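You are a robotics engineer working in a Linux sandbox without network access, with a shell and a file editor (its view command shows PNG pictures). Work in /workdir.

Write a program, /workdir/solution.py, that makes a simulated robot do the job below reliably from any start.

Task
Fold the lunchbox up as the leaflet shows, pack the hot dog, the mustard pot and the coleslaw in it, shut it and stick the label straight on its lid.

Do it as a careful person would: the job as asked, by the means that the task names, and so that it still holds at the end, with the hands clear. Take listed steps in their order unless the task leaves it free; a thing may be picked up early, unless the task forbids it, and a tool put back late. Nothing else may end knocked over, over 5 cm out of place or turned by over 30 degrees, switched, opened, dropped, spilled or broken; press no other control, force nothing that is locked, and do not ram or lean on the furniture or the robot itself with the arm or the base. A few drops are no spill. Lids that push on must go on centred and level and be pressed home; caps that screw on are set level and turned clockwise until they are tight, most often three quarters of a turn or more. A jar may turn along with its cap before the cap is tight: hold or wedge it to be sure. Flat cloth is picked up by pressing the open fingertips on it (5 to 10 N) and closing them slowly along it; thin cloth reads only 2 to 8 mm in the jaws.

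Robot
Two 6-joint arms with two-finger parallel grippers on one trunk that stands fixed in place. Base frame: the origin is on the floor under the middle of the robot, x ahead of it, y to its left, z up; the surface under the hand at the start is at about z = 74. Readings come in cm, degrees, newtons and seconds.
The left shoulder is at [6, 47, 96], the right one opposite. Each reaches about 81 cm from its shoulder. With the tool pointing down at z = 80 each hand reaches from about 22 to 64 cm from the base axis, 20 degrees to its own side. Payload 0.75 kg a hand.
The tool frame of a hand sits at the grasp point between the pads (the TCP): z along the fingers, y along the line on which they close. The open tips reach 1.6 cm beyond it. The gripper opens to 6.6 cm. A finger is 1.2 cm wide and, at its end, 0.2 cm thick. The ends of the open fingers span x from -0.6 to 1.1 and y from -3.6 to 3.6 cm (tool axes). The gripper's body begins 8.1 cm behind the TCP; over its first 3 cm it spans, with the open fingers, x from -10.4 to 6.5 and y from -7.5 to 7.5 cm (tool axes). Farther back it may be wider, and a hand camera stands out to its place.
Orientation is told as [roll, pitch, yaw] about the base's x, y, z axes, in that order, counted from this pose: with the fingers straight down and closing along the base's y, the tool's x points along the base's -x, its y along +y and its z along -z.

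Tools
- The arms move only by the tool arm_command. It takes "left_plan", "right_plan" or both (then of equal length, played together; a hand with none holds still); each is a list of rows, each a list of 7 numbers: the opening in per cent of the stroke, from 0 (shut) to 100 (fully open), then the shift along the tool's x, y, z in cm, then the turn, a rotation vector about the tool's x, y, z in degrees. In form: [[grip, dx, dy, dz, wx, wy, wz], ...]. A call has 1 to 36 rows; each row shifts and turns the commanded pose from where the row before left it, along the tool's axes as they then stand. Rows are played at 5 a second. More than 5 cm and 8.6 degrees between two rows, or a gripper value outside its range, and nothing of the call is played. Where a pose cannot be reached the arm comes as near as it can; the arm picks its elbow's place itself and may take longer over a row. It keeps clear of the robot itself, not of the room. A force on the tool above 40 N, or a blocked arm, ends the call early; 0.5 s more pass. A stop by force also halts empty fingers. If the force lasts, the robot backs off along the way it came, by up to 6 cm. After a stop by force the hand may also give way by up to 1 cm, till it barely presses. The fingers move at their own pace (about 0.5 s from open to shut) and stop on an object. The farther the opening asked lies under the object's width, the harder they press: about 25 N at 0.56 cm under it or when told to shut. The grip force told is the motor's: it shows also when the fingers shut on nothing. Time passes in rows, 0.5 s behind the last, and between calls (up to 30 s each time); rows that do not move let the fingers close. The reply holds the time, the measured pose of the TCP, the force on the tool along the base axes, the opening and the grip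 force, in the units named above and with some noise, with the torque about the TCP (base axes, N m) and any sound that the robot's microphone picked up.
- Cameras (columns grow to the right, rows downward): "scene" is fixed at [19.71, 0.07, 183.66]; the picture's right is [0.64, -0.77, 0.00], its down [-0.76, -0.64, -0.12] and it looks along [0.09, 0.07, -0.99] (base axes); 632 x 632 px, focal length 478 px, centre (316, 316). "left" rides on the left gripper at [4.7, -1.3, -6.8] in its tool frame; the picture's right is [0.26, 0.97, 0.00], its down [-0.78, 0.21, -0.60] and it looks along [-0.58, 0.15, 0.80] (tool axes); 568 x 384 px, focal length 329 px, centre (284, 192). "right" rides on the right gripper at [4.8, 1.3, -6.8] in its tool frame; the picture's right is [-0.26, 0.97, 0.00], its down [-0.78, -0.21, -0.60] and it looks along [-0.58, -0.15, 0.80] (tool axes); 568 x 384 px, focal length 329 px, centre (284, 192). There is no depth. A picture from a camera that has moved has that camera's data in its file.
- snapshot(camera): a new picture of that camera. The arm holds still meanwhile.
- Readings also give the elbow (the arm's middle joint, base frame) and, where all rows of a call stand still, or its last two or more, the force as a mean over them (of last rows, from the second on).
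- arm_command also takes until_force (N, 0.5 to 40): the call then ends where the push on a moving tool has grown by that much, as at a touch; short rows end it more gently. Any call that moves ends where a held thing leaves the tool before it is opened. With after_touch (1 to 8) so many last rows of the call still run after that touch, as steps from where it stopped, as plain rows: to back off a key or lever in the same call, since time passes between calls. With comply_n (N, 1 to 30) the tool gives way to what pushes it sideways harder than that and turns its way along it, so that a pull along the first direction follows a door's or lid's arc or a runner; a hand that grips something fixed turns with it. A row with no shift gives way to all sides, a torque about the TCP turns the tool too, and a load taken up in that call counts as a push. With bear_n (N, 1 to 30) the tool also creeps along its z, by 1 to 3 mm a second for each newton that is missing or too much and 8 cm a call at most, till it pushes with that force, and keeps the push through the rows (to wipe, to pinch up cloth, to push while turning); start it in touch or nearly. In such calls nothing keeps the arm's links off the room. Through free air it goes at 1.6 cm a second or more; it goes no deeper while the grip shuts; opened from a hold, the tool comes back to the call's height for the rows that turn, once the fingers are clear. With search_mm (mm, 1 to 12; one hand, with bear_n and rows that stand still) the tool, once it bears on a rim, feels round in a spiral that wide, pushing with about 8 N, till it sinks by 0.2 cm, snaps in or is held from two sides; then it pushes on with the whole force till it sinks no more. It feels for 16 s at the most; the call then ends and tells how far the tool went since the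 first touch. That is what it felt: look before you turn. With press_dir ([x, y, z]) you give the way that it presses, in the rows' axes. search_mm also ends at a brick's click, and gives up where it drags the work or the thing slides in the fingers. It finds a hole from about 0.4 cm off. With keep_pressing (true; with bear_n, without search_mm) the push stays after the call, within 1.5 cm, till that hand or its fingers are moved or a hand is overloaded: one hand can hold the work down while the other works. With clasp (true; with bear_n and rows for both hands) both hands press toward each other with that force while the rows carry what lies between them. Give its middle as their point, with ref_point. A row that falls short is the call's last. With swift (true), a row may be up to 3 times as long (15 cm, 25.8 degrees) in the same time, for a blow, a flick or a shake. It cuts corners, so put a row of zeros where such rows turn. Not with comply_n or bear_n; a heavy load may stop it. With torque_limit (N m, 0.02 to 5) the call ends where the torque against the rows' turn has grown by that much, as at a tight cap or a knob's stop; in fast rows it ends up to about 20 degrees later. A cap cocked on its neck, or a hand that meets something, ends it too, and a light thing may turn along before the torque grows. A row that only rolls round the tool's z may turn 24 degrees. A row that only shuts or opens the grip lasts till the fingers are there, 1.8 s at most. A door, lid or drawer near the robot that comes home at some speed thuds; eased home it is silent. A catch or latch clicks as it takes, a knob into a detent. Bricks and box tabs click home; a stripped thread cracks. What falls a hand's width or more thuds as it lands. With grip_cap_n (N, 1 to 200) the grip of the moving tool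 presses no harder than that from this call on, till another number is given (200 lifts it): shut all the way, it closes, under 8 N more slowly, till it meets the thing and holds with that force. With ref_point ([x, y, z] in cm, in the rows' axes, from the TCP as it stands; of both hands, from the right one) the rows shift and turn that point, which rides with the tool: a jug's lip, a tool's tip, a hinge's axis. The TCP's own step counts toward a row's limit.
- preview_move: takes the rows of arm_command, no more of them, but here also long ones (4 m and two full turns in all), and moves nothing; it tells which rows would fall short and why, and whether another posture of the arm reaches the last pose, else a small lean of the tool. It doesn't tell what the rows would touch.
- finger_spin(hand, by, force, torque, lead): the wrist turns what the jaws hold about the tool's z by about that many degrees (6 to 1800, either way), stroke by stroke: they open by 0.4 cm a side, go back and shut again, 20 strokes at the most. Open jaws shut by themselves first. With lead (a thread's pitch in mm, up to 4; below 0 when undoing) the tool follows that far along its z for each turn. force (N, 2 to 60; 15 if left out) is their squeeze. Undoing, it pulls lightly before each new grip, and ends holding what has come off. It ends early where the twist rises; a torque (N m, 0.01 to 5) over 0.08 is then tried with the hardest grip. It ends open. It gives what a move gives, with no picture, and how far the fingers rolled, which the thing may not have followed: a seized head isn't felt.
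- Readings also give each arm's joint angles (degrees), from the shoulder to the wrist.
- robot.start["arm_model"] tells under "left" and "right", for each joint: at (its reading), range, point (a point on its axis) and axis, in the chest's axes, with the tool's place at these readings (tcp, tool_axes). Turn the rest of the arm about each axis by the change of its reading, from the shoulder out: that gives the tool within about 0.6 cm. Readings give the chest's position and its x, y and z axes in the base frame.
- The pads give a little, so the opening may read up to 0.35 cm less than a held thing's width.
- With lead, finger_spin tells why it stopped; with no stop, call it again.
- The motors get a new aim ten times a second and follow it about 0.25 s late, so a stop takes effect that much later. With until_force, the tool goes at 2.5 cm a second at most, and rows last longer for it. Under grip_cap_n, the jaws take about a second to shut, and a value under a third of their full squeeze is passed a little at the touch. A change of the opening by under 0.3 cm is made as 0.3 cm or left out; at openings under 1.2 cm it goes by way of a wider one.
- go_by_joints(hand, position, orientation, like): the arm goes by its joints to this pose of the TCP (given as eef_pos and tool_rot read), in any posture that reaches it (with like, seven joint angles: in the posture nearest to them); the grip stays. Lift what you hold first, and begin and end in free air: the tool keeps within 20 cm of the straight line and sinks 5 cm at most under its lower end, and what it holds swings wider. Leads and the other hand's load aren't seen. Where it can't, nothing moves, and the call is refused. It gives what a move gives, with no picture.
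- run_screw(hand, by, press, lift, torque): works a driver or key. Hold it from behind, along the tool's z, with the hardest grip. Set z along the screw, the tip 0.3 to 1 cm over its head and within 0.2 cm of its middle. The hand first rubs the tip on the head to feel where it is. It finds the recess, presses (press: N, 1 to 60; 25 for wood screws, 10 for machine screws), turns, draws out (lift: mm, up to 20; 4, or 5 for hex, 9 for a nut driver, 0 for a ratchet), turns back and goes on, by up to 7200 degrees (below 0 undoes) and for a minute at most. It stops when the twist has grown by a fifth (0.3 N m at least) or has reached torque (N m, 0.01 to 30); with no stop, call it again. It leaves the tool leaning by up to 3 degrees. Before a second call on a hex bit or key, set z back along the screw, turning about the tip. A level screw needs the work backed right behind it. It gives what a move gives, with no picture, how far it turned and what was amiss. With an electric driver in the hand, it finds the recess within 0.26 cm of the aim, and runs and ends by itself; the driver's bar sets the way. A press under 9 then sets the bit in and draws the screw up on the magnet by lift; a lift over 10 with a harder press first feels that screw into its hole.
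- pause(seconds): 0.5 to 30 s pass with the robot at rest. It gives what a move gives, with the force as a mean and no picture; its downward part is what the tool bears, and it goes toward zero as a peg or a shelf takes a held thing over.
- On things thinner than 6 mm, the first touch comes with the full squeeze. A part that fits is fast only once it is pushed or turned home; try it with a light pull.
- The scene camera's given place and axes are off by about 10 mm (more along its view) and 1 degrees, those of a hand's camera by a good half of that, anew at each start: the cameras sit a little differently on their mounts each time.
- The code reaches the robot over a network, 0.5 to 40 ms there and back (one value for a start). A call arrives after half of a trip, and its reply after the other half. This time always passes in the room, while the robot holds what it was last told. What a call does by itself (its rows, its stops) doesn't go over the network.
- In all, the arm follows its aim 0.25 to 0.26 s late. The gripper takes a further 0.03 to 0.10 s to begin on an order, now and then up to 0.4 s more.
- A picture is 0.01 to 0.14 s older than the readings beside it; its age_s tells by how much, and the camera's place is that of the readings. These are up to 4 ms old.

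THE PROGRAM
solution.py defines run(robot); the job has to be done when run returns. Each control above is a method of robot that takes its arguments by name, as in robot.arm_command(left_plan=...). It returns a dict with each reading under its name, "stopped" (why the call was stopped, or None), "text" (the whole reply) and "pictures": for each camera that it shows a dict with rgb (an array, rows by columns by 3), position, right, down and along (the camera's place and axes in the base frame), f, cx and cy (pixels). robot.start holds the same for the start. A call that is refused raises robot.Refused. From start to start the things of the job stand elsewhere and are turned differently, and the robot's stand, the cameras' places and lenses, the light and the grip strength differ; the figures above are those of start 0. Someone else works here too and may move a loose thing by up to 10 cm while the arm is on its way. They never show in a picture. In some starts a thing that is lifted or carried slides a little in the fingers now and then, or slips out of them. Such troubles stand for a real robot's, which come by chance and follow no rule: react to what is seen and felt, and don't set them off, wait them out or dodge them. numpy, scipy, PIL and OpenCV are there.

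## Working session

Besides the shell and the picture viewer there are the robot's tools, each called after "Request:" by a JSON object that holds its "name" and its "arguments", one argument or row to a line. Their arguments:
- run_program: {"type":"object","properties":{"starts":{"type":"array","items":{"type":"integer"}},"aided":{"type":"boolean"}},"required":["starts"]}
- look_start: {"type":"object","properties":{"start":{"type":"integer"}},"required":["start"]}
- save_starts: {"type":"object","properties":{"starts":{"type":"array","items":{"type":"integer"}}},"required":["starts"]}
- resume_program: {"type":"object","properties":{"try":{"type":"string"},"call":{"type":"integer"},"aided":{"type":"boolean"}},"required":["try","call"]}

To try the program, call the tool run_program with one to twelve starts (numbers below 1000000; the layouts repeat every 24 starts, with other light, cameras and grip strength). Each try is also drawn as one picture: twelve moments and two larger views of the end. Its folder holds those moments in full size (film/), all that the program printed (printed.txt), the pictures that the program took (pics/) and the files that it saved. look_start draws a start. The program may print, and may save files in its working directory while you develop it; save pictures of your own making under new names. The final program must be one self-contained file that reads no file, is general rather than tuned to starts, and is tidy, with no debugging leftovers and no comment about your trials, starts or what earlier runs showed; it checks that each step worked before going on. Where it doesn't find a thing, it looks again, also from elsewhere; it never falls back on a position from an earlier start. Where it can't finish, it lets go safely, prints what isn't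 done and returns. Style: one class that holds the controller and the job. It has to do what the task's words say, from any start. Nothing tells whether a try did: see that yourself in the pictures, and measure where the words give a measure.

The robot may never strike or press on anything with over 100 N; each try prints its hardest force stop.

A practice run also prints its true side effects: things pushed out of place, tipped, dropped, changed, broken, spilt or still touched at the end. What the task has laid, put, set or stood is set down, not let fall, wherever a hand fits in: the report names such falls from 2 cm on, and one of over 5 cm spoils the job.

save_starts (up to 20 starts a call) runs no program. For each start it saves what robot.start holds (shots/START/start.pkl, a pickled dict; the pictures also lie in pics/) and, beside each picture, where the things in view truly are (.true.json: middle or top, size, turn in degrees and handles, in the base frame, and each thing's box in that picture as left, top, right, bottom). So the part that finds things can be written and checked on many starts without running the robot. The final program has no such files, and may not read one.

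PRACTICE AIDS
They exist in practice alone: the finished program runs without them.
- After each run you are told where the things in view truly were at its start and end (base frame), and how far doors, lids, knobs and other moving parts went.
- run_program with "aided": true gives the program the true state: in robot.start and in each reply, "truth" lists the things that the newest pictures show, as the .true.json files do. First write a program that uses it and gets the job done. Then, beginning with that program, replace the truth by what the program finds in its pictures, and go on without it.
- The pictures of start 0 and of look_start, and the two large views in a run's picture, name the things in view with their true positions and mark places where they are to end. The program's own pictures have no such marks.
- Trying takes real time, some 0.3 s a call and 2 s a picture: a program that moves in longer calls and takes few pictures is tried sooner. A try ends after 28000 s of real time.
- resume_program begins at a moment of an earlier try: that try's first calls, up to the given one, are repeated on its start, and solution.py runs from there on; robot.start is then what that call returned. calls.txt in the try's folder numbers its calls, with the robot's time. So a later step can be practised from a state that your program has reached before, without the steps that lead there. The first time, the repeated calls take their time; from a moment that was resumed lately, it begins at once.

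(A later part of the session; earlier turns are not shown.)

```bash
cd /workdir; cat src/p5.py; cat dev/h.py; cat dev/mk.sh dev/sweep.py dev/sum.sh dev/L.sh dev/ed.py
```

```text
    # ---- Packing

    def packed(self, name):
        rim = to_local(self.box, block_rim(food_block(name, self.food[name])))
        return (abs(rim[:, :2]) < [6.9, 10]).all()

    def pack(self, name):
        def plan():
            grips = [(room - self.strain('left', pose), pose) for pose, _, room in self.food_grips(name, (tilt,))]
            if not grips:
                raise RuntimeError(f'there is no room to take the {name}')
            return max(grips, key=lambda grip: grip[0])[1]

        x, y, azimuth, tilt = PACKING[name]
        if name == 'hot dog':
            self.hold_box('right', PACKING_PLACE)
            self.go('right', pressed(self.handle(), 10))
        else:
            self.release_box()
            self.survey()
        self.seek_food(name)
        R = self.facing(azimuth, tilt)
        if not self.packed(name):
            grip = self.pick(name, plan)
            release = pose_at(self.spot(x, y, 1.3) + R[:, 2] * [1, 1, 0], R, min(STROKE, FOOD[name][1] + .8))
            beside = pose_at(self.spot(-3, 25, 5.4), R)
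            self.carry(name, raised(grip, 4.4), *self.sweep('left', raised(grip, 4.4), beside), raised(beside, 3.2),
                       shifted(release, self.toward(-2.5, 0, 7.3)), raised(release, 7), speed=12)
            self.set_down(name, release)
            self.go('left', raised(release, 3.7), speed=6, grip_cap_n=200)
            self.food[name] = np.r_[self.spot(x, y)[:2], self.box[2] + azimuth]
        if name == 'hot dog':
            self.push_hot_dog(R)
        self.go('left', pose_at(self.spot(-2, y + 3, 10), R, self.goal['left'].gap))
        self.survey('left')
        self.travel({'left': self.lookout('left', self.spot(0, 0, 3), self.box[2] - 30, 15, 18)})
        place = self.find_food([self.look('left')], name, np.r_[self.box[:2], self.box[2] + 90], 9, 27, .3)
        if place is None:
            raise RuntimeError(f'the {name} is not in the box')
        del self.food[name]
        self.done.add(name)

    def push_hot_dog(self, R):
        """The hand has no room next to the lid, so a finger slides the hot dog to the back wall."""
        def at(x, z, lean=0):
            return pose_at(self.spot(x, 0, z), rot_z(self.box[2]) @ rot_y(-lean) @ rot_z(-self.box[2]) @ R)

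        self.go('left', at(-.5, 5), at(-.5, 5), at(-4, 5), at(-4, 1.8), at(-2, 1.8, 3), at(.55, 1.8, 9), at(-.7, 1.8, 5),
                speed=5)

    # ---- The lid

    def fold_wing(self, hand):
        """Turn a wing in with one finger and squeeze it against the lid to set its crease."""
        def at(angle):
            radius = np.interp(angle, [40, 110], [4.4, 3.8])
            give = np.interp(angle, [-30, 10, 55, 110, 150], [0, 1.8, 1.8, 0, -.6])
            x = WALL - give - radius * sin(angle) + .25 * cos(angle)
            pose = self.inward(hand, x, 9.2 + radius * cos(angle) + .25 * sin(angle), 11.5, 70,
                               np.interp(angle, [20, 90], [22, 0]), 0)
            return pose_at(pose.p, pose.R, 5.5 if angle < 100 else 6.6 - give - x,
                           -np.sign(pose.R[:, 1] @ self.toward(1, 0)))

        self.hold_box(OTHER[hand], LID_PLACE)
        outward = self.toward(0, 8 * SIDE[hand])
        self.travel({hand: shifted(at(-35), outward)})
        self.expect(f'{hand} wing', 94, -30, 130)
        self.go(hand, at(-35))
        self.go(hand, *map(at, range(-15, 136, 15)), at(158), speed=5, dwell=2)
        self.call('pause', seconds=8)
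        self.go(hand, at(135), at(110), at(80), shifted(at(80), outward), speed=8)
        self.doubt('lid', 'flap')
        self.survey()

    @staticmethod
    def on_flap(lid, flap, radius, off=0.0):
        """x and z of a point at a radius from the tuck flap's crease and some way off its outer face."""
        return (WALL - LID * sin(lid) - radius * sin(lid + flap) + off * cos(lid + flap),
                WALL + LID * cos(lid) + radius * cos(lid + flap) + off * sin(lid + flap))

    def fold_flap(self):
        def at(lid, flap, gap=0.0, radius=1.4):
            x, z = self.on_flap(lid, flap, radius)
            return self.inward('left', x, 4, z, 22, roll=0, lean=-lid - flap, gap=gap)

        self.hold_box('right', LID_PLACE)
        lid, flap = self.angles['lid'], self.angles['flap']
        self.travel({'left': at(lid, flap, STROKE, 7.5)})
        self.go('left', at(lid, flap, STROKE))
        self.pinch('left', 'tuck flap')
        self.expect('lid', 5, -30, 45)
        self.expect('flap', 54, -20, 100)
        self.go('left', *(at(np.interp(share, [0, .4], [lid, -5]), flap + share * (110 - flap))
                          for share in np.linspace(0, 1, 12)[1:]), dwell=5)
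        self.go('left', at(5, 80), at(15, 55))
        self.go('left', at(8, 56), at(8, 56, 4), at(8, 56, 4), at(8, 56, 4, 8), speed=8)
        self.survey()

    def shut_lid(self):
        """Ride the flap's crease with a finger on either side, and steer the flap behind the front wall."""
        def astride(x, z, lean, gap, finger, force):
            pose = self.inward('left', x, -1.5, z, 13, roll=0, lean=lean)
            return pose_at(pose.p, pose.R, gap, finger * np.sign(pose.R[:, 1] @ self.toward(1, 0)), -force * UP)

        def by_flap(lid, flap, force=0, gap=6.2, off=.25):
            x, z = self.on_flap(lid, flap, 4, off)
            depth = .15 - (x - WALL) * cos(lid) - (z - WALL) * sin(lid)
            lean = np.degrees(np.arccos(np.clip(depth / gap, -1, 1))) - lid
            return astride(x, z, min(np.interp(lid, [0, 30], [-10, 0]), lean), gap, -1, force)

        def by_lid(lid, lean, radius):
            return astride(WALL - radius * sin(lid), WALL + .25 + radius * cos(lid), lean, STROKE, 1, 5)

        def backstop(x, y, z=4.5):
            return self.inward('right', x, y, z, 55, 25, 110)

        self.release_box()
        self.survey()
        lid, flap = self.angles['lid'], self.angles['flap']
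        self.travel({'left': by_flap(lid, flap - 4, off=2), 'right': backstop(10, 14, 10)})
        self.go('right', backstop(8.5, 7, 6), backstop(7.1, 6))
        self.expect('lid', 90, -10, 95)
        self.expect('flap', 89, -20, 120)
        self.go('left', by_flap(lid, flap + 6), by_flap(max(lid, .6 * lid + 9), 92, 4), by_flap(max(lid, 25), 102, 4),
                speed=5)
        for angle, fold in ((36, 110), (48, 114), (60, 116), (68, 114)):
            self.trim('left')
            self.go('left', by_flap(angle, fold, 5, 4.9), speed=4)
        self.trim('left')
        self.go('left', by_lid(71, -22, 8.2), speed=3, dwell=2)
        self.go('left', by_lid(80, -8, 8.2), by_lid(90, 0, 9), speed=2, dwell=5)
        self.bias['left'] = np.zeros(6)
        self.move({'left': [raised(self.goal['left'], 6)], 'right': [backstop(9, 7, 6), backstop(10, 14, 10)]})
        self.survey()
        if self.angles['lid'] > 86:
            self.done.add('shut')

    # ---- The label

    def at_label(self, grip, bend, gap=5.0, back=0.0):
        """The lower fingertip under the label's overhanging end when that is bent up by some angle."""
        R = rot_z(self.label[2]) @ grip
        edge = to_world(self.label, [-2.9 - 2.8 * cos(bend) - back, 0, LABEL_HEIGHT + 2.8 * sin(bend)])
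        inward = rot_z(self.label[2]) @ (grip[:, 2] * [1, 0, 1])
        return pose_at(edge + 1.3 * inward / norm(inward), R, gap, -np.sign(R[2, 1]))

    def over_lid(self, grip, angle, gap=0.0):
        """The lower fingertip when the label rises at an angle from its far end on the lid."""
        R = rot_z(self.box[2]) @ rot_y(np.degrees(np.arcsin(abs(grip[2, 1]))) - 50) @ grip
        point = self.spot(5.9 - 9.65 * cos(angle), LABEL_Y, 6.4 + 9.65 * sin(angle))
        return pose_at(point, R, gap, -np.sign(R[2, 1]))

    def take_label(self):
        """Scoop the overhanging end up with one finger, pinch it and peel the label off its feeder."""
        def axes(tilt, swing, roll):
            return rot_y(-tilt) @ rot_x(swing) @ aim(0, 0, roll)

        def merit(option):
            poses = [shifted(self.at_label(axes(*option), 0, back=.5), share * peel) for share in (0, .4, .8, 1.3)]
            poses += [raised(self.over_lid(axes(*option), 52), 5), self.over_lid(axes(*option), 10)]
            room = min(self.room('right', pose, self.surroundings('label', 'feeder')) for pose in poses)
            if room < -50:
                return -np.inf
            joints = np.array([self.solve('right', pose) for pose in poses])
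            ease = min(joints[:, 4].min(), 20) + .5 * min(joints[:, 2].min(), 36) - .03 * np.ptp(joints, axis=0).max()
            strain = max(self.strain('right', pose) for pose in poses)
            return 40 * min(room, .5) + 2 * ease - 20 * strain + option[0] - .2 * abs(option[1])

        self.seek_label()
        self.travel({'right': self.lookout('right', to_world(self.label, LABEL_HEIGHT * UP), self.label[2], 8, 21)})
        place = self.find_label([self.look('right')], self.label, 2, 8)
        if place is None:
            raise RuntimeError('the label is not where it was seen')
        self.label, peel = place, rot_z(place[2]) @ [5.6, 0, 10.7]
        tilt, swing, roll = max(itertools.product((40, 35, 30, 25), (-12, 0, 12, 24, 36), (-90, 90)), key=merit)
        at = partial(self.at_label, axes(tilt, swing, roll))
        self.travel({'right': raised(at(0, back=.5), 4)})
        self.go('right', at(0, back=.5), speed=6)
        self.go('right', *map(at, np.linspace(0, 90 - tilt, 5)),
                *(at(90 - tilt, gap) for gap in (4, 3, 2, 1, 0, 0, 0)), speed=2)
        self.go('right', shifted(self.goal['right'], peel), speed=4)
        return axes(tilt, swing, roll)

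    def stick_label(self):
        """Land the label's far end on the lid, lay the rest down after it, and press it on all along."""
        def dab(x):
            return self.inward('left', x, LABEL_Y, 6.3, lean=np.interp(x, [-5, 4], [-6, 9]), gap=3.5)

        laying = partial(self.over_lid, self.take_label())
        self.survey('left')
        self.travel({'left': shifted(dab(0), self.toward(0, 24, 8))})
        self.go('right', *self.sweep('right', self.goal['right'], raised(laying(52), 5)), raised(laying(52), 2), speed=16)
        self.go('right', laying(52), speed=3, dwell=2)
        self.go('right', *map(laying, (45, 38, 31, 24, 17, 10)), speed=4)
        self.pin('left', dab(4.2), 8)
        self.go('right', *(laying(10, gap) for gap in (1, 2, 2, 2)))
        self.go('right', *(shifted(laying(10, 2), self.toward(x, 0, z)) for x, z in ((-1.5, -.4), (-3, 1.2))), speed=2)
        self.go('right', raised(self.goal['right'], 6))
        self.travel({'right': self.parked('right')})
        self.done.add('label laid')
        self.go('left', *(pose for x in np.linspace(5.2, -4.8, 11) for pose in (
            raised(dab(x + .5), .9), raised(dab(x), .5), dab(x), *[pressed(dab(x), 6)] * 2, raised(dab(x), .6))))
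        self.go('left', raised(self.goal['left'], 5))
        place = self.find_label(self.survey(), np.r_[self.spot(.2, LABEL_Y)[:2], self.box[2]], 5, 24, WALL)
        if place is None:
            raise RuntimeError('the label is not on the lid')
        self.done.add('labelled')

    # ---- The whole job

    def next_step(self):
        """The first thing that is not yet as it should be, and the step that sees to it."""
        angles, done = self.angles, self.done
        begun = any(angles[f'{hand} back ear'] > 45 for hand in HANDS)
        steps = [('find the blank', 'calibrated' in done, self.calibrate),
                 ('make room', 'laid out' in done, self.lay_out),
                 ('raise the back wall', begun or angles['back'] >= 68 and angles['front'] >= 12, self.fold_back),
                 ('raise the front wall', begun or angles['front'] >= 70, self.fold_front)]
        steps += [(f'fold the {hand} ears', min(angles[f'{hand} front ear'], angles[f'{hand} back ear']) >= 70,
                   partial(self.fold_ears, hand)) for hand in ('right', 'left')]
        steps += [(f'lock the {hand} side', f'{hand} side' in done, partial(self.fold_side, hand)) for hand in HANDS]
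        steps += [(f'pack the {name}', name in done, partial(self.pack, name)) for name in FOOD]
        if 'shut' not in done:
            steps += [(f'fold the {hand} wing', angles[f'{hand} wing'] >= 85, partial(self.fold_wing, hand))
                      for hand in ('right', 'left')]
            steps += [('fold the tuck flap', angles['flap'] >= 35, self.fold_flap), ('shut the lid', False, self.shut_lid)]
        steps.append(('stick the label on', 'labelled' in done, self.stick_label))
        return [(what, step) for what, finished, step in steps if not finished]

    def let_go(self):
        """Put down what is carried, open the fingers and draw both hands back."""
        self.hold, self.bias = None, {hand: np.zeros(6) for hand in HANDS}
        if self.carried:
            hand, pose = self.carried
            self.carried = None
            self.go(hand, raised(self.goal[hand], max(0, pose.p[2] + 8 - self.goal[hand].p[2])), raised(pose, 8, 0),
                    raised(pose, 0, 0), pose, dwell=3)
        for hand in HANDS:
            if .1 < self.measured(hand).gap < 3:
                self.grip(hand, 3, grip_cap_n=200)
        self.travel({hand: self.parked(hand) for hand in HANDS})
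        for hand in HANDS:
            self.anchor(hand, self.parked(hand))

    def attempt(self, what, step):
        self.tries[what] += 1
        try:
            if 'upset' in self.done:
                self.let_go()
                if 'calibrated' in self.done:
                    self.survey()
                self.done.remove('upset')
            step()
        except (RuntimeError, ValueError) as trouble:
            print(f'While trying to {what}: {trouble}')
            self.done.add('upset')

    def work(self):
        steps = self.next_step()
        while steps and self.tries[steps[0][0]] < 5:
            self.attempt(*steps[0])
            steps = self.next_step()
        self.done.discard('upset')
        self.attempt('let go', self.let_go)
        print('Not done: ' + ', '.join(what for what, _ in steps) if steps else 'The lunchbox is packed and labelled.')


def run(robot):
    LunchboxPacker(robot).work()
"""dev harness around the final program"""
import sys,os,time,traceback,copy
sys.path[:0]=['/workdir/dev']
from util import pickle,json,glob,grid,Image
import importlib.util
_sp=importlib.util.spec_from_file_location('final',os.environ.get('FINAL','/workdir/src/final.py'));final=importlib.util.module_from_spec(_sp);sys.modules['final']=final;_sp.loader.exec_module(final)
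from final import *
TN={'front':'front wall','back':'back wall','lid':'lid','flap':'tuck flap'};SH={'front':'F','back':'B','lid':'Lid','flap':'T','floor':'fl'}
for h in HANDS:
    for a,b,c in(('front ear','front ear','FE'),('back ear','back ear','BE'),('outer','outer wall','O'),('top','wall top','T'),('inner','inner wall','I'),('wing','lid wing','W')):
        TN[f'{h} {a}']=f'{h} {b}';SH[f'{h} {a}']=h[0]+c
fm=lambda v,k=1:' '.join(f'{x:.{k}f}' for x in np.ravel(v))
def truebox(T):
    M={'lunchbox':0,'lunchbox back wall':6.4,'lunchbox front wall':-6.4,'lunchbox left outer wall':10.32j,'lunchbox right outer wall':-10.32j}
    N=[n for n in M if n in T]
    if len(N)<2: return np.r_[T['lunchbox']['centre'][:2],T['lunchbox']['yaw']+90] if 'lunchbox' in T else None
    a=np.array([M[n] for n in N]);b=np.array([complex(*T[n].get('pivot',T[n]['centre'])[:2]) for n in N])
    r=np.sum((b-b.mean())*np.conj(a-a.mean()));r/=abs(r);c=b.mean()-r*a.mean();return np.array([c.real,c.imag,np.degrees(np.angle(r))])
def trueang(T):
    A={k:T['lunchbox '+v]['now'] for k,v in TN.items() if 'lunchbox '+v in T};b=truebox(T)
    for w in('back','front'):
        for h in HANDS:
            e=T.get(f'lunchbox {h} {w} ear')
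            if e and w not in A and b is not None: A[w]=np.degrees(np.arctan2(abs(e['axis'][2]),SIDE[h]*(np.array(e['axis'])@rot_z(b[2]))[0]))
    return A
def trueplace(T,n):
    if n not in T: return None
    t=T[n];return np.r_[t['centre'][:2],(t['yaw']+90+180)%360-180 if n=='label' else (t['yaw']+90)%180-90 if n=='hot dog' else 0]
def overlay(s,v,small=False):
    im=v.rgb.copy();P,l,w=s.box_probes(v,s.box_model(s.angles))
    for u in project(v.camera,to_world(s.box,P[(l<8)&(w>.05)])):
        if abs(u).max()<2000: cv2.circle(im,tuple(np.rint(u).astype(int).tolist()),1 if v.name!='scene' else 0,(0,255,0),-1)
    return show(s,v,im)
def show(s,v,im):
    if v.name=='scene':
        u=project(v.camera,s.spot(3,0,4));im=cv2.resize(cv2.getRectSubPix(im,(284,192),tuple(map(float,u))),(568,384))
    else: im=im[::-1,::-1]
    return np.ascontiguousarray(im)
def packview(v): return dict(name=v.name,png=cv2.imencode('.png',v.rgb)[1],open=cv2.imencode('.png',v.open.astype(np.uint8))[1],camera=v.camera,T=v.T,n=v.n,joints=getattr(v,'joints',None),told=getattr(v,'told',None),hands=v.hands)
def loadview(d):
    v=SimpleNamespace(**{**d,'rgb':cv2.imdecode(d['png'],-1),'open':cv2.imdecode(d['open'],-1).astype(np.float32)});LunchboxPacker.develop(v);return v
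class Stop(BaseException): pass
class Dev(LunchboxPacker):
    use=()      # which finders are replaced by the truth
    until=None  # stop before this step
    def setup(s,resume=None):
        s.D=SimpleNamespace(n=0,views={},fits=[],states={},what='',t0=time.time(),count=0);s.shift=np.zeros(3)
        if resume:
            st=pickle.load(open(f'/workdir/runs/{resume[0]}/states.pkl','rb'))
            s.__dict__.update(pickle.loads(st[resume[1]]));s.D.n=resume[1];s.D.states={k:v for k,v in st.items() if k<resume[1]}
    def keep(s):
        s.D.states[s.D.n]=pickle.dumps({k:({a:b for a,b in v.items() if a!='pictures'} if k=='reading' else v) for k,v in s.__dict__.items() if k not in('robot','D')})
    def call(s,name,**kw):
        r=super().call(name,**kw);s.D.n+=1
        if name=='arm_command':
            o=f'  [{s.D.n}] {r["clock"]} '+'>'.join(f'{f.name}:{f.lineno}' for f in traceback.extract_stack() if f.filename.endswith('final.py') and f.name not in('work','attempt','move','play','go'))
            for h in HANDS:
                if h+'_plan' in kw and s.box is not None:
                    P=s.measured(h);o+=f' {h[0].upper()}({fm(to_local(s.box,P.p))}) e({fm((P.p-s.goal[h].p)@rot_z(s.box[2])*10,0)}) F({fm(r[h+"_force"],0)}) g{P.gap:.2f}'
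            print(o)
        if name!='snapshot':
            for l in r['text'].split('\n'):
                if l and not l.startswith(('left_','right_','clock','chest')) and 'allow a turn' not in l and 'stops so far' not in l: print('   !!',l[:200])
        return r
    def look(s,name):
        v=super().look(name);v.T={t['name']:t for t in s.reading.get('truth',[])};v.n=s.D.n;v.hands={h:s.measured(h) for h in HANDS};s.D.views[v.n]=packview(v);return v
    @staticmethod
    def merged(views):
        T={}
        for v in views: T.update(v.T)
        return T
    def calibrate(s):
        super().calibrate();T=s.merged(SimpleNamespace(T=v['T']) for v in s.D.views.values())
        if T: s.shift=s.box-truebox(T);print('* calibrated',fm(s.box),'err',fm(s.shift,2),'scene',s.scene_camera is not None)
    def fit_box(s,views,hinges,*a,**k):
        rec=dict(kind='box',what=s.D.what,views=[v.n for v in views],box=np.array(s.box),angles=dict(s.angles),hinges=dict(hinges),a=a,k=k,shift=s.shift,done=set(s.done));s.D.fits.append(rec)
        q=super().fit_box(views,hinges,*a,**k);T=s.merged(views);tb=truebox(T) if T else None
        if tb is None: print(f'* fit[{s.D.n}] q{q:.2f} ({fm(s.box)})',' '.join(f'{SH[n]}={s.angles[n]:.0f}' for n in hinges));return q
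        A=trueang(T)
        print(f'* fit[{s.D.n}] q{q:.2f} true({fm(tb+s.shift)}) err({fm(s.box-tb-s.shift)})',' '.join(f'{SH[n]}{"=" if n in hinges else "~"}{A[n]:.0f}'+(f'({s.angles[n]-A[n]:+.0f})' if abs(s.angles[n]-A[n])>3.5 else '') for n in A if n in hinges or abs(s.angles[n]-A[n])>6))
        if 'box' in s.use: s.box=tb+s.shift;s.angles={**s.angles,**A};return .5
        return q
    def found(s,kind,name,views,place,a,k):
        s.D.fits.append(dict(kind=kind,what=s.D.what,views=[v.n for v in views],box=np.array(s.box),angles=dict(s.angles),a=a,k=k,shift=s.shift))
        t=trueplace(s.merged(views),name)
        if t is not None: t=t+s.shift*[1,1,0]
        print(f'* {name}[{s.D.n}]',None if place is None else f'({fm(place)})','' if t is None else f'true({fm(t)})' if place is None else f'err({fm(np.r_[(place-t)[:2],(place-t+90)[2]%180-90])})');return t
    def find_food(s,views,*a,**k):
        p=super().find_food(views,*a,**k);t=s.found('food',a[0],views,p,a,k)
        if 'food' in s.use: return t if t is not None and abs(t-a[1])[:2].max()<a[2]+1 else None
        return p
    def find_label(s,views,*a,**k):
        p=super().find_label(views,*a,**k);t=s.found('label','label',views,p,a,k);return t if 'label' in s.use else p
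    def attempt(s,what,step):
        s.keep();s.D.what=what;print(f'## [{s.D.n}] {s.reading["clock"]:.0f}s {what}')
        if s.until and s.until(what): raise Stop
        super().attempt(what,step)
    watch=();cams=('scene',);every=1
    def move(s,ways,speed=12.0,dwell=0,**kw):
        st=[f for f in traceback.extract_stack() if f.name in s.watch]
        if not st: return super().move(ways,speed,dwell,**kw)
        n=max(map(len,ways.values()))
        for k in range(0,n,s.every):
            super().move({h:w[min(k,len(w)-1):k+s.every] for h,w in ways.items()},speed,dwell*(k+s.every>=n),**kw);s.see(f'{st[-1].lineno}.{k}')
    def see(s,tag,cams=None):
        V=[s.look(c) for c in cams or s.cams];T=s.merged(V);A=trueang(T);old=getattr(s.D,'told',{});ch={k:v for k,v in A.items() if abs(v-old.get(k,s.angles[k]))>2.5};s.D.told={**old,**ch};b=truebox(T)
        print(f'% {tag}','' if b is None else fm(b+s.shift-s.box),' '.join(f'{SH[k]}={v:.0f}' for k,v in ch.items()))
        for v in V[:getattr(s,'shown',1)]:
            im=show(s,v,v.rgb);cv2.putText(im,tag,(4,24),0,.9,(0,200,0),2);s.D.shots=getattr(s.D,'shots',[])+[im]
        return T
    def finish(s):
        if hasattr(s.D,'shots'):
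            n=len(s.D.shots);M=grid(s.D.shots,int(np.ceil(n**.5)));k=min(.8,(.8e6/M.shape[0]/M.shape[1])**.5);Image.fromarray(M).save('see.png');Image.fromarray(cv2.resize(M,None,fx=k,fy=k,interpolation=cv2.INTER_AREA)).save('/workdir/v/see.png')
        s.keep();pickle.dump(s.D.states,open('states.pkl','wb'));pickle.dump((s.D.views,s.D.fits),open('views.pkl','wb'))
def lab(cls,robot,resume=None,fn=None):
    sys.stdout=open('out.txt','w',buffering=1)
    s=cls(robot);s.setup(resume)
    try: fn(s) if fn else s.work()
    except Stop: pass
    except Exception as e: print('## CRASH',[f'{os.path.basename(f.filename)}:{f.lineno}' for f in traceback.extract_tb(e.__traceback__)][1:],repr(e)[:300])
    s.finish();print(f'## end [{s.D.n}] {s.reading["clock"]:.0f}s real {time.time()-s.D.t0:.0f}s');sys.stdout.close();sys.stdout=sys.__stdout__
    return s
def peek(robot,name='a'):
    from util import save
    P={c:robot.snapshot(camera=c) for c in('scene','left','right')};T={t['name']:t for r in P.values() for t in r.get('truth',[])}
    p=P['scene']['pictures']['scene'];from util import proj
    u=proj({k:np.array(v) for k,v in p.items()},[38,6,80]);ims=[cv2.resize(cv2.getRectSubPix(p['rgb'],(284,192),tuple(map(float,u))),(568,384))]+[P[c]['pictures'][c]['rgb'][::-1,::-1] for c in HANDS]
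    save(name,cv2.resize(grid(ims,3),None,fx=.8,fy=.8,interpolation=cv2.INTER_AREA));print(fm(truebox(T)),T.get('lunchbox',{}).get('tilt'),{SH[k]:round(v) for k,v in trueang(T).items()})
# mk.sh RUN CALL 'class body lines'
cat > /workdir/solution.py <<EOT
import sys; sys.path.insert(0,'/workdir/dev')
from h import *
class X(Dev):
    use=('box','food','label')
    def until(s,what): return s.tries[what]>=2
$3
def run(robot): lab(X,robot,$( [ -n "$1" ] && echo "('$1',$2)" || echo None ))
EOT
import sys; sys.path.insert(0,'/workdir/dev')
from h import *
class X(Dev):
    use=('box','food','label')
    def until(s,what): return s.tries[what]>=2
def run(robot): lab(X,robot)
# summary of the newest run group: sum.sh NNN [pattern]
cd /workdir/runs; for d in $1_*; do echo "=== $d"; grep -E "${2:-^##|!!|While|Not done}" $d/out.txt | sed -E 's/\(the readings are from after the stop\)//; s/; the commanded pose.*//; s/^## //; s/ the / /g; s/^ +//' | cut -c1-170 | tr '\n' ';'; echo; done
L () 
{ 
    awk -v a=$2 -v b=$3 '{if(match($0,/\[[0-9]+\]/)){n=substr($0,RSTART+1,RLENGTH-2)+0} if(n>=a&&n<=b)print}' $1/out.txt | sed -E 's/ [a-z_]+:[0-9]+>/ /; s/>travel:[0-9]+/>tr/; s/^ +//' | cut -c1-170;
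    echo
}
import glob,os
def rep(old,new,count=1):
    hits=[f for f in sorted(glob.glob('/workdir/src/p?.py')) if old in open(f).read()]
    n=sum(open(f).read().count(old) for f in hits)
    assert n==count,(n,old)
    for f in hits:
        t=open(f).read();open(f,'w').write(t.replace(old,new))
    os.system('sh /workdir/dev/build.sh')
def method(name,text):
    """replace a whole method (with its decorator) by text; empty text removes it"""
    import re
    for f in sorted(glob.glob('/workdir/src/p?.py')):
        t=open(f).read();m=re.search(r'^(    @staticmethod\n)?    def '+name+r'\(.*?\n(?=^    (def |@|# ----)|^\S|\Z)',t,re.S|re.M)
        if m:
            tail='\n'*(len(m.group(0))-len(m.group(0).rstrip('\n')))
            open(f,'w').write(t[:m.start()]+(text.strip('\n')+tail if text else '')+t[m.end():]);os.system('sh /workdir/dev/build.sh');return
    raise KeyError(name)
```

```bash
cd /workdir; ls runs | tail -20; sh dev/sum.sh 083; nproc; free -g | head -2; df -h /workdir | tail -1
```

```text
072_start5
073_start5
074_start5
075_start5
076_start5
077_start5
078_start5
079_start5
080_start5
081_start5
082_start1
082_start4
083_start0
083_start12
083_start14
083_start23
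083_start3
083_start9
084_start12
085_start14
=== 083_start0
[0] 0s find blank;[30] 47s make room;[82] 117s raise back wall;[129] 224s raise front wall;!! left hand out of reach, approached as far as arm can: row 1 (row 1: arm would meet robot's body; short by 1.1 cm and 1.0 degrees);While trying to raise front wall: out of reach;[133] 236s raise front wall;!! left hand out of reach, approached as far as arm can: row 2 (row 2: arm would meet robot's body; short by 1.2 cm and 0.0 degrees);While trying to raise front wall: out of reach;[144] 262s raise front wall;end [144] 262s real 224s;
=== 083_start12
[0] 0s find blank;[30] 46s make room;[82] 119s raise back wall;!! stopped in row 10 (right hand): force on tool passed its limit at 40 N ;While trying to raise back wall: stopped in row 10 (right hand): force on tool passed its limit at 40 N ;[110] 180s raise back wall;While trying to raise back wall: fingers did not get hold of wing;[123] 206s raise back wall;end [123] 206s real 178s;
=== 083_start14
[0] 0s find blank;[30] 46s make room;[71] 102s raise back wall;[118] 208s raise front wall;[131] 244s fold right ears;[151] 292s fold left ears;[176] 342s lock left side;!! stopped in row 5 (left hand): held thing left tool;!! heard: click, click;[204] 392s lock right side;!! heard: click, click;[237] 451s pack hot dog;[272] 508s pack coleslaw;[297] 548s pack mustard pot;[321] 583s fold right wing;[336] 624s fold right wing;[347] 653s fold right wing;end [347] 653s real 656s;
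=== 083_start23
[0] 0s find blank;[30] 46s make room;[82] 118s raise back wall;[129] 224s raise front wall;[142] 260s fold right ears;[162] 307s fold left ears;[187] 358s lock left side;[212] 405s lock left side;!! stopped in row 11 (left hand): force on tool passed its limit at 40 N ;While trying to lock left side: stopped in row 11 (left hand): force on tool passed its limit at 40 N ;[225] 427s lock left side;end [225] 427s real 385s;
=== 083_start3
[0] 0s find blank;[30] 46s make room;[92] 137s raise back wall;!! stopped in row 10 (right hand): force on tool passed its limit at 40 N ;While trying to raise back wall: stopped in row 10 (right hand): force on tool passed its limit at 40 N ;[120] 197s raise back wall;!! stopped in row 4 (right hand): force on tool passed its limit at 40 N ;While trying to raise back wall: stopped in row 4 (right hand): force on tool passed its limit at 40 N ;[130] 215s raise back wall;end [130] 215s real 179s;
=== 083_start9
[0] 0s find blank;[30] 44s make room;!! stopped in row 6 (left hand): force on tool passed its limit at 40 N ;While trying to make room: stopped in row 6 (left hand): force on tool passed its limit at 40 N ;[63] 94s make room;!! stopped in row 6 (left hand): force on tool passed its limit at 40 N ;While trying to make room: stopped in row 6 (left hand): force on tool passed its limit at 40 N ;[79] 117s make room;end [79] 117s real 90s;
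2
               total        used        free      shared  buff/cache   available
Mem:               3           0           3           0           0           3
/dev/vda        252G  3.5G   78G   5% /
```

```bash
cd /workdir/runs; . ../dev/L.sh; L 083_start14 40 140
```

```text
[40] 56.0 put_aside:1141>pick:1072 L(12.6 33.7 1.0) e(-2 -0 -0) F(3 -1 4) g6.59
[41] 58.9 put_aside:1141>pick:1073 L(12.5 33.7 0.8) e(-2 -0 -2) F(-2 2 5) g5.24
[42] 59.6 put_aside:1141>pick:1075>carry:1079 L(12.5 33.7 2.0) e(-3 0 -2) F(-2 2 -8) g5.24
[43] 64.2 put_aside:1142>carry:1079 L(8.8 39.5 5.5) e(1 0 1) F(10 0 -6) g5.24
[44] 65.5 put_aside:1143>set_down:1085>carry:1079 L(8.6 39.6 0.9) e(-1 1 0) F(4 -1 3) g5.24
[45] 66.9 put_aside:1143>set_down:1086 L(8.6 39.6 1.1) e(-1 1 1) F(5 1 -7) g6.59
[46] 68.0 put_aside:1145 L(9.0 39.6 7.1) e(3 1 1) F(-2 0 -8) g6.59
[47] 70.5 put_aside:1141>pick:1057>tr L(24.9 23.3 17.1) e(0 1 1) F(-15 3 -3) g6.59
* coleslaw[48] (50.8 29.5 0.0) err(0.1 -0.2 0.0)
[49] 72.9 put_aside:1141>pick:1069>tr L(26.6 22.2 7.9) e(-0 -1 -1) F(4 -2 4) g6.59
* coleslaw[50] (50.6 29.6 0.0) err(-0.1 -0.1 0.0)
[51] 74.5 put_aside:1141>pick:1072 L(26.6 22.1 0.8) e(-0 -2 -2) F(4 -2 5) g6.59
[52] 77.2 put_aside:1141>pick:1073 L(26.6 22.1 0.7) e(-0 -2 -3) F(4 -2 6) g5.17
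[53] 77.9 put_aside:1141>pick:1075>carry:1079 L(26.4 22.3 1.9) e(-2 0 -3) F(-4 2 -6) g5.15
[54] 80.9 put_aside:1142>carry:1079 L(32.7 38.4 5.1) e(0 0 -3) F(-17 -0 0) g5.15
[55] 82.2 put_aside:1143>set_down:1085>carry:1079 L(32.5 38.5 0.6) e(-2 1 -3) F(4 -0 5) g5.15
[56] 83.5 put_aside:1143>set_down:1086 L(32.3 38.5 0.6) e(-4 1 -4) F(10 0 -2) g6.55
[57] 84.7 put_aside:1145 L(32.7 38.5 7.1) e(1 1 1) F(-4 1 -6) g6.55
[58] 88.8 survey:921>tr L(-0.5 15.3 25.9) e(-0 -1 -1) F(7 -8 2) g6.55 R(-1.7 -15.4 26.2) e(2 1 2) F(-1 -3 1) g6.59
* fit[61] q0.38 true(25.1 6.2 2.7) err(0.1 -0.0 -0.0) 
[62] 92.1 slide_blank:1176>tr L(3.9 11.9 1.9) e(-1 -1 -1) F(2 -3 4) g0.00 R(4.0 -12.3 1.8) e(0 -3 -2) F(-1 0 4) g0.00
[63] 94.7 slide_blank:1177 L(9.4 11.7 0.2) e(-2 -3 2) F(-14 8 16) g0.00 R(8.4 -12.0 0.3) e(-1 0 3) F(-10 -11 11) g0.00
[64] 95.6 slide_blank:1179 L(4.2 11.9 3.8) e(2 -1 -2) F(-4 2 -7) g0.00 R(4.2 -12.1 4.0) e(2 -1 -0) F(1 -1 -6) g0.00
[65] 98.6 seek_food:975>tr L(3.1 35.9 27.2) e(1 -2 2) F(-1 -1 -7) g6.59
* hot dog[67] (31.8 46.3 -0.5) err(-0.2 0.1 -0.5)
* coleslaw[67] (55.8 45.8 0.0) err(-0.1 -0.3 0.0)
* mustard pot[67] (46.3 46.6 0.0) err(-0.0 -0.2 0.0)
[68] 101.6 survey:921>tr L(-2.6 15.7 26.0) e(1 0 -0) F(10 -4 3) g6.59 R(-2.7 -15.6 25.8) e(0 0 -2) F(7 9 0) g6.55
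* fit[71] q0.39 true(29.9 6.5 -1.0) err(0.1 -0.0 -0.0) 
## [71] 102s raise the back wall
[72] 105.1 take_wing:1224>lift_wing:1207>pin:1032>tr R(20.1 -5.1 1.7) e(1 -1 -0) F(-12 -11 4) g0.00
[73] 106.6 take_wing:1224>lift_wing:1207>pin:1033 R(20.2 -5.1 0.3) e(2 -1 1) F(-12 -12 24) g0.00
[74] 109.4 take_wing:1224>lift_wing:1210>pry:1191>tr L(20.0 11.8 3.6) e(-0 -2 -1) F(-12 8 3) g6.59
[75] 110.5 take_wing:1224>lift_wing:1210>pry:1192 L(20.0 11.8 0.2) e(-0 -2 -0) F(1 1 10) g6.59
[76] 113.3 take_wing:1224>lift_wing:1210>pry:1196 L(20.0 10.2 4.1) e(0 -6 2) F(-3 2 -6) g3.80
[77] 114.2 take_wing:1224>lift_wing:1211 L(20.1 12.9 4.5) e(1 -1 1) F(15 -9 -3) g6.57
[78] 115.5 take_wing:1224>lift_wing:1212 L(13.2 12.9 5.4) e(2 -1 -1) F(13 -7 -3) g6.57
* fit[80] q0.35 true(29.9 6.6 -1.3) err(0.1 0.0 0.3) lW=6(-4)
[81] 117.1 take_wing:1224>lift_wing:1210>pry:1191>tr L(19.9 12.1 3.6) e(-1 2 -1) F(-14 7 2) g6.57
[82] 118.2 take_wing:1224>lift_wing:1210>pry:1192 L(19.9 12.1 0.2) e(-1 2 -0) F(0 1 12) g6.57
[83] 121.0 take_wing:1224>lift_wing:1210>pry:1196 L(20.2 10.4 3.9) e(2 -0 2) F(-3 6 -5) g3.82
[84] 121.9 take_wing:1224>lift_wing:1211 L(20.1 12.6 4.2) e(1 -1 -0) F(16 -9 -4) g6.59
[85] 123.2 take_wing:1224>lift_wing:1212 L(13.0 12.6 5.2) e(0 -1 0) F(11 -7 -4) g6.59
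* fit[87] q0.36 true(30.0 6.6 -1.2) err(-0.1 -0.0 0.1) lW=24
[88] 125.6 take_wing:1224>lift_wing:1215 R(20.2 -5.1 0.3) e(4 -1 1) F(0 -0 16) g0.00
[89] 133.3 take_wing:1229>tr L(20.9 15.1 5.5) e(-1 -1 -2) F(-15 2 4) g3.90
[90] 137.1 take_wing:1230 L(20.7 10.6 1.1) e(4 5 1) F(3 4 8) g0.17
[91] 138.4 take_wing:1232>pinch:1036>grip:488 L(20.7 10.7 1.1) e(4 5 1) F(3 4 9) g0.17
[92] 142.5 fold_back:1241 R(-3.0 -8.7 0.3) e(0 3 0) F(-2 -2 16) g0.00
[93] 150.3 fold_back:1243 L(14.4 10.8 11.8) e(4 3 1) F(-7 4 5) g0.17
[94] 151.2 fold_back:1243 L(15.7 10.8 10.9) e(4 3 1) F(-10 2 5) g0.17
[95] 153.9 fold_back:1246 L(26.0 11.4 10.5) e(-1 0 -3) F(-17 3 5) g0.17 R(7.2 -8.1 0.3) e(-9 4 1) F(-12 -5 18) g0.00
* fit[97] q0.18 true(39.8 7.2 -2.9) err(0.2 -0.1 0.2) 
[98] 159.8 set_back_crease:1273 L(-1.2 11.0 11.7) e(13 5 9) F(8 8 12) g0.19 R(-2.2 -9.0 0.3) e(-8 3 1) F(-10 -7 22) g0.00
[99] 162.3 set_back_crease:1274 R(-3.0 -18.6 4.9) e(-0 -1 -1) F(8 6 -7) g0.00
[100] 165.7 set_back_crease:1275 L(-4.1 10.3 9.3) e(0 -2 2) F(4 0 5) g0.19 R(3.0 -5.9 4.3) e(2 1 6) F(15 10 -2) g0.00
[101] 167.0 set_back_crease:1277 L(-5.3 10.3 7.8) e(2 -2 4) F(6 1 6) g0.19 R(2.7 -6.0 3.8) e(4 0 8) F(10 6 5) g0.00
[103] 179.8 set_back_crease:1279 R(-2.9 -19.0 11.9) e(1 -0 -1) F(9 5 -4) g0.00
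[104] 184.4 set_back_crease:1280 L(9.0 10.4 13.9) e(1 -1 1) F(-11 0 5) g0.17
[105] 186.1 grip:488 R(-3.2 -19.2 11.8) e(-2 -2 -2) F(2 2 -5) g6.59
* fit[107] q0.29 true(39.5 6.7 -3.5) err(0.3 -0.0 -0.2) lBE~-8(+8) rBE~-8(+8) rW~-17(+17)
[108] 190.3 break_front_crease:1285>pin:1032>tr R(-8.5 -0.1 1.8) e(-0 -1 0) F(-5 -16 2) g0.00
[109] 191.9 break_front_crease:1285>pin:1033 R(-8.5 -0.0 0.2) e(0 -0 -0) F(-3 -6 22) g0.00
[110] 196.4 break_front_crease:1287 L(-7.0 11.1 20.5) e(7 6 -1) F(12 11 -10) g0.17
[111] 198.2 break_front_crease:1288 L(0.9 10.9 19.1) e(3 4 -2) F(-8 7 3) g0.17
[112] 200.1 break_front_crease:1289 R(-8.2 -3.0 5.3) e(1 -0 0) F(5 15 -6) g0.00
[113] 202.2 break_front_crease:1290 L(9.0 10.5 13.9) e(1 -0 1) F(-12 2 6) g0.17
[114] 204.0 fold_back:1262 L(9.2 18.0 15.3) e(1 -2 -1) F(-4 -1 -6) g4.98
[115] 207.8 survey:921>tr L(-5.7 12.8 25.9) e(1 0 -1) F(11 -4 2) g6.57 R(-5.8 -12.9 26.1) e(1 -1 1) F(8 8 -1) g6.59
* fit[118] q0.35 true(38.1 7.1 -10.7) err(0.2 -0.0 -0.5) Lid=1 lBE=-8(+4) lW=5(+5) rBE=-8 rW=-17 B=79 F=23(-9)
## [118] 208s raise the front wall
[119] 212.0 pin:1032>tr R(2.1 -11.7 1.5) e(1 -4 -2) F(-0 -1 3) g0.00
[120] 214.1 pin:1033 R(2.2 -11.4 0.3) e(2 -1 1) F(-8 -9 32) g0.00
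[121] 218.3 pry:1191>tr L(-9.6 -5.2 5.0) e(0 -2 -1) F(-5 12 2) g6.57
[122] 219.4 pry:1192 L(-9.8 -5.1 1.4) e(-2 -1 -2) F(3 -4 3) g6.57
[123] 222.2 pry:1196 L(-7.8 -5.1 4.0) e(-4 -1 -3) F(-10 14 -1) g3.86
[124] 225.1 fold_front:1310 L(-0.5 -5.0 3.9) e(-1 -0 2) F(-16 19 23) g3.84
[126] 237.8 fold_front:1312 L(-5.8 -5.0 9.3) e(1 0 0) F(-2 2 -7) g3.76
[127] 239.8 fold_front:1313 R(2.0 -11.5 1.5) e(0 -2 -2) F(7 8 -8) g0.00
[128] 243.7 survey:921>tr L(-5.8 12.8 26.0) e(1 1 0) F(10 -3 -1) g6.57 R(-5.8 -12.6 25.9) e(1 1 -1) F(6 8 -4) g6.59
* fit[131] q0.40 true(38.4 7.5 -11.5) err(0.2 0.1 0.0) F=88 lFE=-14 rFE=-14
## [131] 244s fold the right ears
[132] 251.1 hold_box:1336>tr L(-6.4 4.0 9.0) e(2 -0 -0) F(-7 7 1) g5.07
[133] 252.5 hold_box:1337 L(-6.4 3.9 4.0) e(0 -1 -0) F(-8 6 4) g5.07
[134] 254.0 hold_box:1338>pinch:1036>grip:488 L(-6.2 3.9 3.9) e(2 -1 -1) F(-7 6 3) g0.17
[135] 256.9 hold_box:1340>shift_box:1350 L(-6.3 3.9 3.9) e(1 -1 -1) F(1 -1 6) g0.17
[136] 258.3 hold_box:1341>survey:921>tr R(-5.8 -12.7 26.2) e(1 -0 2) F(-5 -8 2) g6.59
* fit[138] q0.43 true(38.0 16.3 -0.1) err(0.1 0.0 -0.2) 
[139] 259.8 fold_ears:1373 L(-6.3 3.9 3.9) e(1 -0 -1) F(-0 -1 19) g0.17
[140] 263.7 travel:593 R(10.2 -17.4 2.5) e(2 -0 1) F(-8 -5 5) g0.00
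```

```bash
cd /workdir/runs; . ../dev/L.sh; grep calibrated 083_start9/out.txt; L 083_start9 56 80; L 083_start23 187 226
```

```text
* calibrated 25.9 25.3 -16.9 err -0.75 -0.55 -0.39 scene True
[56] 83.5 put_aside:1143>set_down:1086 L(21.8 31.4 0.7) e(-1 -1 -3) F(7 1 -3) g6.59
[57] 84.6 put_aside:1145 L(22.1 31.5 7.1) e(2 -0 1) F(-0 0 -6) g6.59
[58] 88.7 survey:921>tr L(-3.1 15.6 25.9) e(-2 -1 -1) F(10 2 -2) g6.59 R(2.4 -14.0 26.2) e(1 1 2) F(-6 -15 -2) g6.59
* fit[61] q0.38 true(25.9 25.2 -17.0) err(-0.1 0.0 -0.3) 
[62] 92.0 slide_blank:1176>tr L(-0.1 11.9 2.0) e(-1 -1 -0) F(2 0 5) g0.00 R(10.2 -7.6 2.5) e(2 4 5) F(-1 -3 3) g0.00
[63] 93.7 slide_blank:1177 L(0.5 11.5 0.6) e(-55 166 6) F(3 -2 1) g0.00 R(10.5 -8.4 0.6) e(-109 129 6) F(-5 -14 3) g0.00
!! stopped in row 6 (left hand): the force on the tool passed its limit at 40 N (the readings are from after the stop); the commanded pose is now the measured one
While trying to make room: stopped in row 6 (left hand): the force on the tool passed its limit at 40 N (the readings are from after the stop); the commanded pose is now 
## [63] 94s make room
[64] 99.7 travel:593 L(-1.6 19.1 24.6) e(-0 -1 6) F(3 -1 -5) g6.59 R(24.0 -64.7 24.0) e(-1 3 0) F(9 1 1) g6.40
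[67] 106.8 travel:593 L(-5.5 12.8 26.1) e(2 2 1) F(-4 -1 -3) g6.59 R(1.3 -10.6 26.1) e(1 -0 1) F(-8 -21 -6) g6.40
* fit[70] q0.37 true(26.2 24.9 -17.8) err(-0.0 0.1 -0.4) 
[71] 108.8 seek_food:975>tr L(1.6 19.0 27.0) e(2 0 0) F(-8 2 -4) g6.59
* hot dog[73] (56.0 49.5 -1.0) err(0.7 -0.1 -1.0)
* coleslaw[73] (57.9 37.6 0.0) err(0.4 -0.1 0.0)
* mustard pot[73] (42.8 49.2 0.0) err(0.7 -0.0 0.0)
[74] 112.2 survey:921>tr L(-3.1 15.7 26.0) e(-2 0 0) F(9 2 -2) g6.59 R(2.4 -14.0 25.8) e(2 1 -2) F(7 18 3) g6.40
* fit[77] q0.40 true(26.1 24.9 -17.8) err(0.1 -0.3 -0.0) 
[78] 115.4 slide_blank:1176>tr L(-0.2 12.0 2.2) e(-2 -0 2) F(2 1 5) g0.00 R(10.2 -8.0 2.1) e(2 -0 1) F(-9 -20 4) g0.00
[79] 116.9 slide_blank:1177 L(0.4 11.7 0.5) e(-53 165 5) F(2 -2 -0) g0.00 R(10.5 -8.0 0.8) e(-109 127 8) F(-9 -20 3) g0.00
!! stopped in row 6 (left hand): the force on the tool passed its limit at 40 N (the readings are from after the stop); the commanded pose is now the measured one
While trying to make room: stopped in row 6 (left hand): the force on the tool passed its limit at 40 N (the readings are from after the stop); the commanded pose is now 
## [79] 117s make room
## end [79] 117s real 90s

* fit[187] q0.41 true(38.7 5.3 0.7) err(0.1 0.1 -0.1) B=70 Lid=0 lFE=87 lBE=84
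## [187] 358s lock the left side
[188] 360.3 hold_box:1341>survey:921>tr L(-5.5 12.6 26.2) e(1 -1 2) F(6 -4 -1) g6.56
* fit[190] q0.40 true(38.7 5.3 0.7) err(0.0 0.1 -0.0) 
[191] 361.9 raise_side:1398 R(-6.0 -3.9 7.2) e(1 1 -3) F(-2 -2 -7) g0.19
[192] 364.0 raise_side:1399>tr L(-1.2 23.0 9.4) e(-0 -1 -0) F(3 0 4) g6.56
[193] 365.9 raise_side:1400 L(-0.9 19.8 3.4) e(2 2 0) F(-5 6 4) g6.59
[194] 368.3 raise_side:1402 L(-1.0 19.8 4.6) e(0 -0 0) F(-7 0 2) g6.56 R(-6.1 -4.0 3.7) e(0 0 -3) F(4 4 26) g0.19
[195] 373.6 raise_side:1403 L(-0.8 8.1 13.4) e(2 -2 1) F(-6 6 1) g6.56
[196] 375.5 raise_side:1405 L(-1.1 20.0 12.6) e(-1 -2 1) F(8 -2 -6) g6.56
[197] 376.2 fold_side:1460 R(-6.1 -4.0 3.7) e(0 0 -3) F(1 2 25) g0.19
[198] 378.6 straighten_back:1412>tr L(10.5 18.0 3.6) e(0 0 1) F(-11 2 3) g0.00
[199] 380.1 straighten_back:1413 L(10.5 8.3 3.5) e(0 0 0) F(-12 4 4) g0.00
[200] 382.9 straighten_back:1414 L(6.8 8.4 5.3) e(4 1 3) F(16 -2 -6) g0.00
[201] 384.8 straighten_back:1415 L(9.4 18.0 4.6) e(-0 0 2) F(12 -3 -8) g0.00
[202] 387.0 roll_side:1439>tr L(-0.9 24.3 6.0) e(1 -1 3) F(7 0 -7) g4.58
[203] 388.1 roll_side:1440 L(-1.0 19.8 3.8) e(0 -1 2) F(-6 2 5) g4.58
[204] 390.6 roll_side:1441 L(-0.9 11.8 8.2) e(1 0 1) F(-6 4 5) g4.58
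[205] 392.9 roll_side:1450 L(-0.6 8.7 5.5) e(1 1 2) F(-1 5 8) g4.61
[206] 395.7 roll_side:1451 L(-0.6 8.9 1.1) e(4 1 3) F(-5 9 6) g3.33
[207] 397.6 roll_side:1452 L(-0.8 10.0 1.0) e(2 0 -0) F(9 -11 -8) g0.86
[208] 399.5 roll_side:1453 L(-0.8 10.0 0.5) e(2 0 -0) F(-6 7 20) g0.93
[209] 402.2 roll_side:1454 L(-1.1 9.8 9.2) e(-1 -2 3) F(-1 -0 -6) g2.98
[210] 405.1 survey:921>tr L(-5.5 12.6 26.2) e(2 -1 2) F(2 -2 -6) g6.59
* fit[212] q0.38 true(38.7 5.2 0.9) err(0.1 -0.1 0.3) B=82 Lid=-1 lI=63(+26)
## [212] 405s lock the left side
[213] 407.0 hold_box:1341>survey:921>tr L(-5.5 12.5 26.3) e(1 -2 3) F(11 -4 2) g6.59
* fit[215] q0.33 true(38.7 5.2 0.9) err(0.1 0.0 0.0) 
[216] 408.0 fold_side:1460 R(-6.1 -3.9 3.6) e(-0 -0 -4) F(1 -0 25) g0.19
[217] 410.5 straighten_back:1412>tr L(10.3 18.0 3.5) e(-1 0 -0) F(-12 1 3) g0.00
[218] 412.1 straighten_back:1413 L(10.4 8.0 3.5) e(-0 -3 -1) F(-14 4 5) g0.00
[219] 414.8 straighten_back:1414 L(6.8 8.3 5.2) e(4 -0 2) F(16 -3 -5) g0.00
[220] 416.7 straighten_back:1415 L(9.5 17.9 4.2) e(1 -1 -2) F(12 -2 -8) g0.00
[221] 418.3 roll_side:1439>tr L(-0.9 23.3 6.9) e(1 -1 -0) F(7 0 -7) g4.58
[222] 419.4 roll_side:1440 L(-1.1 18.8 4.8) e(-1 -2 -1) F(-5 1 5) g4.58
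[223] 421.9 roll_side:1441 L(-0.8 11.6 8.3) e(2 -2 2) F(-7 5 7) g4.54
[224] 424.2 roll_side:1450 L(-1.0 7.2 7.5) e(-2 -14 22) F(-9 2 16) g4.29
[225] 426.9 roll_side:1451 L(-0.5 7.0 5.4) e(5 -18 46) F(3 -5 4) g3.26
!! stopped in row 11 (left hand): the force on the tool passed its limit at 40 N (the readings are from after the stop); the commanded pose is now the measured one
While trying to lock the left side: stopped in row 11 (left hand): the force on the tool passed its limit at 40 N (the readings are from after the stop); the commanded po
## [225] 427s lock the left side
## end [225] 427s real 385s
```

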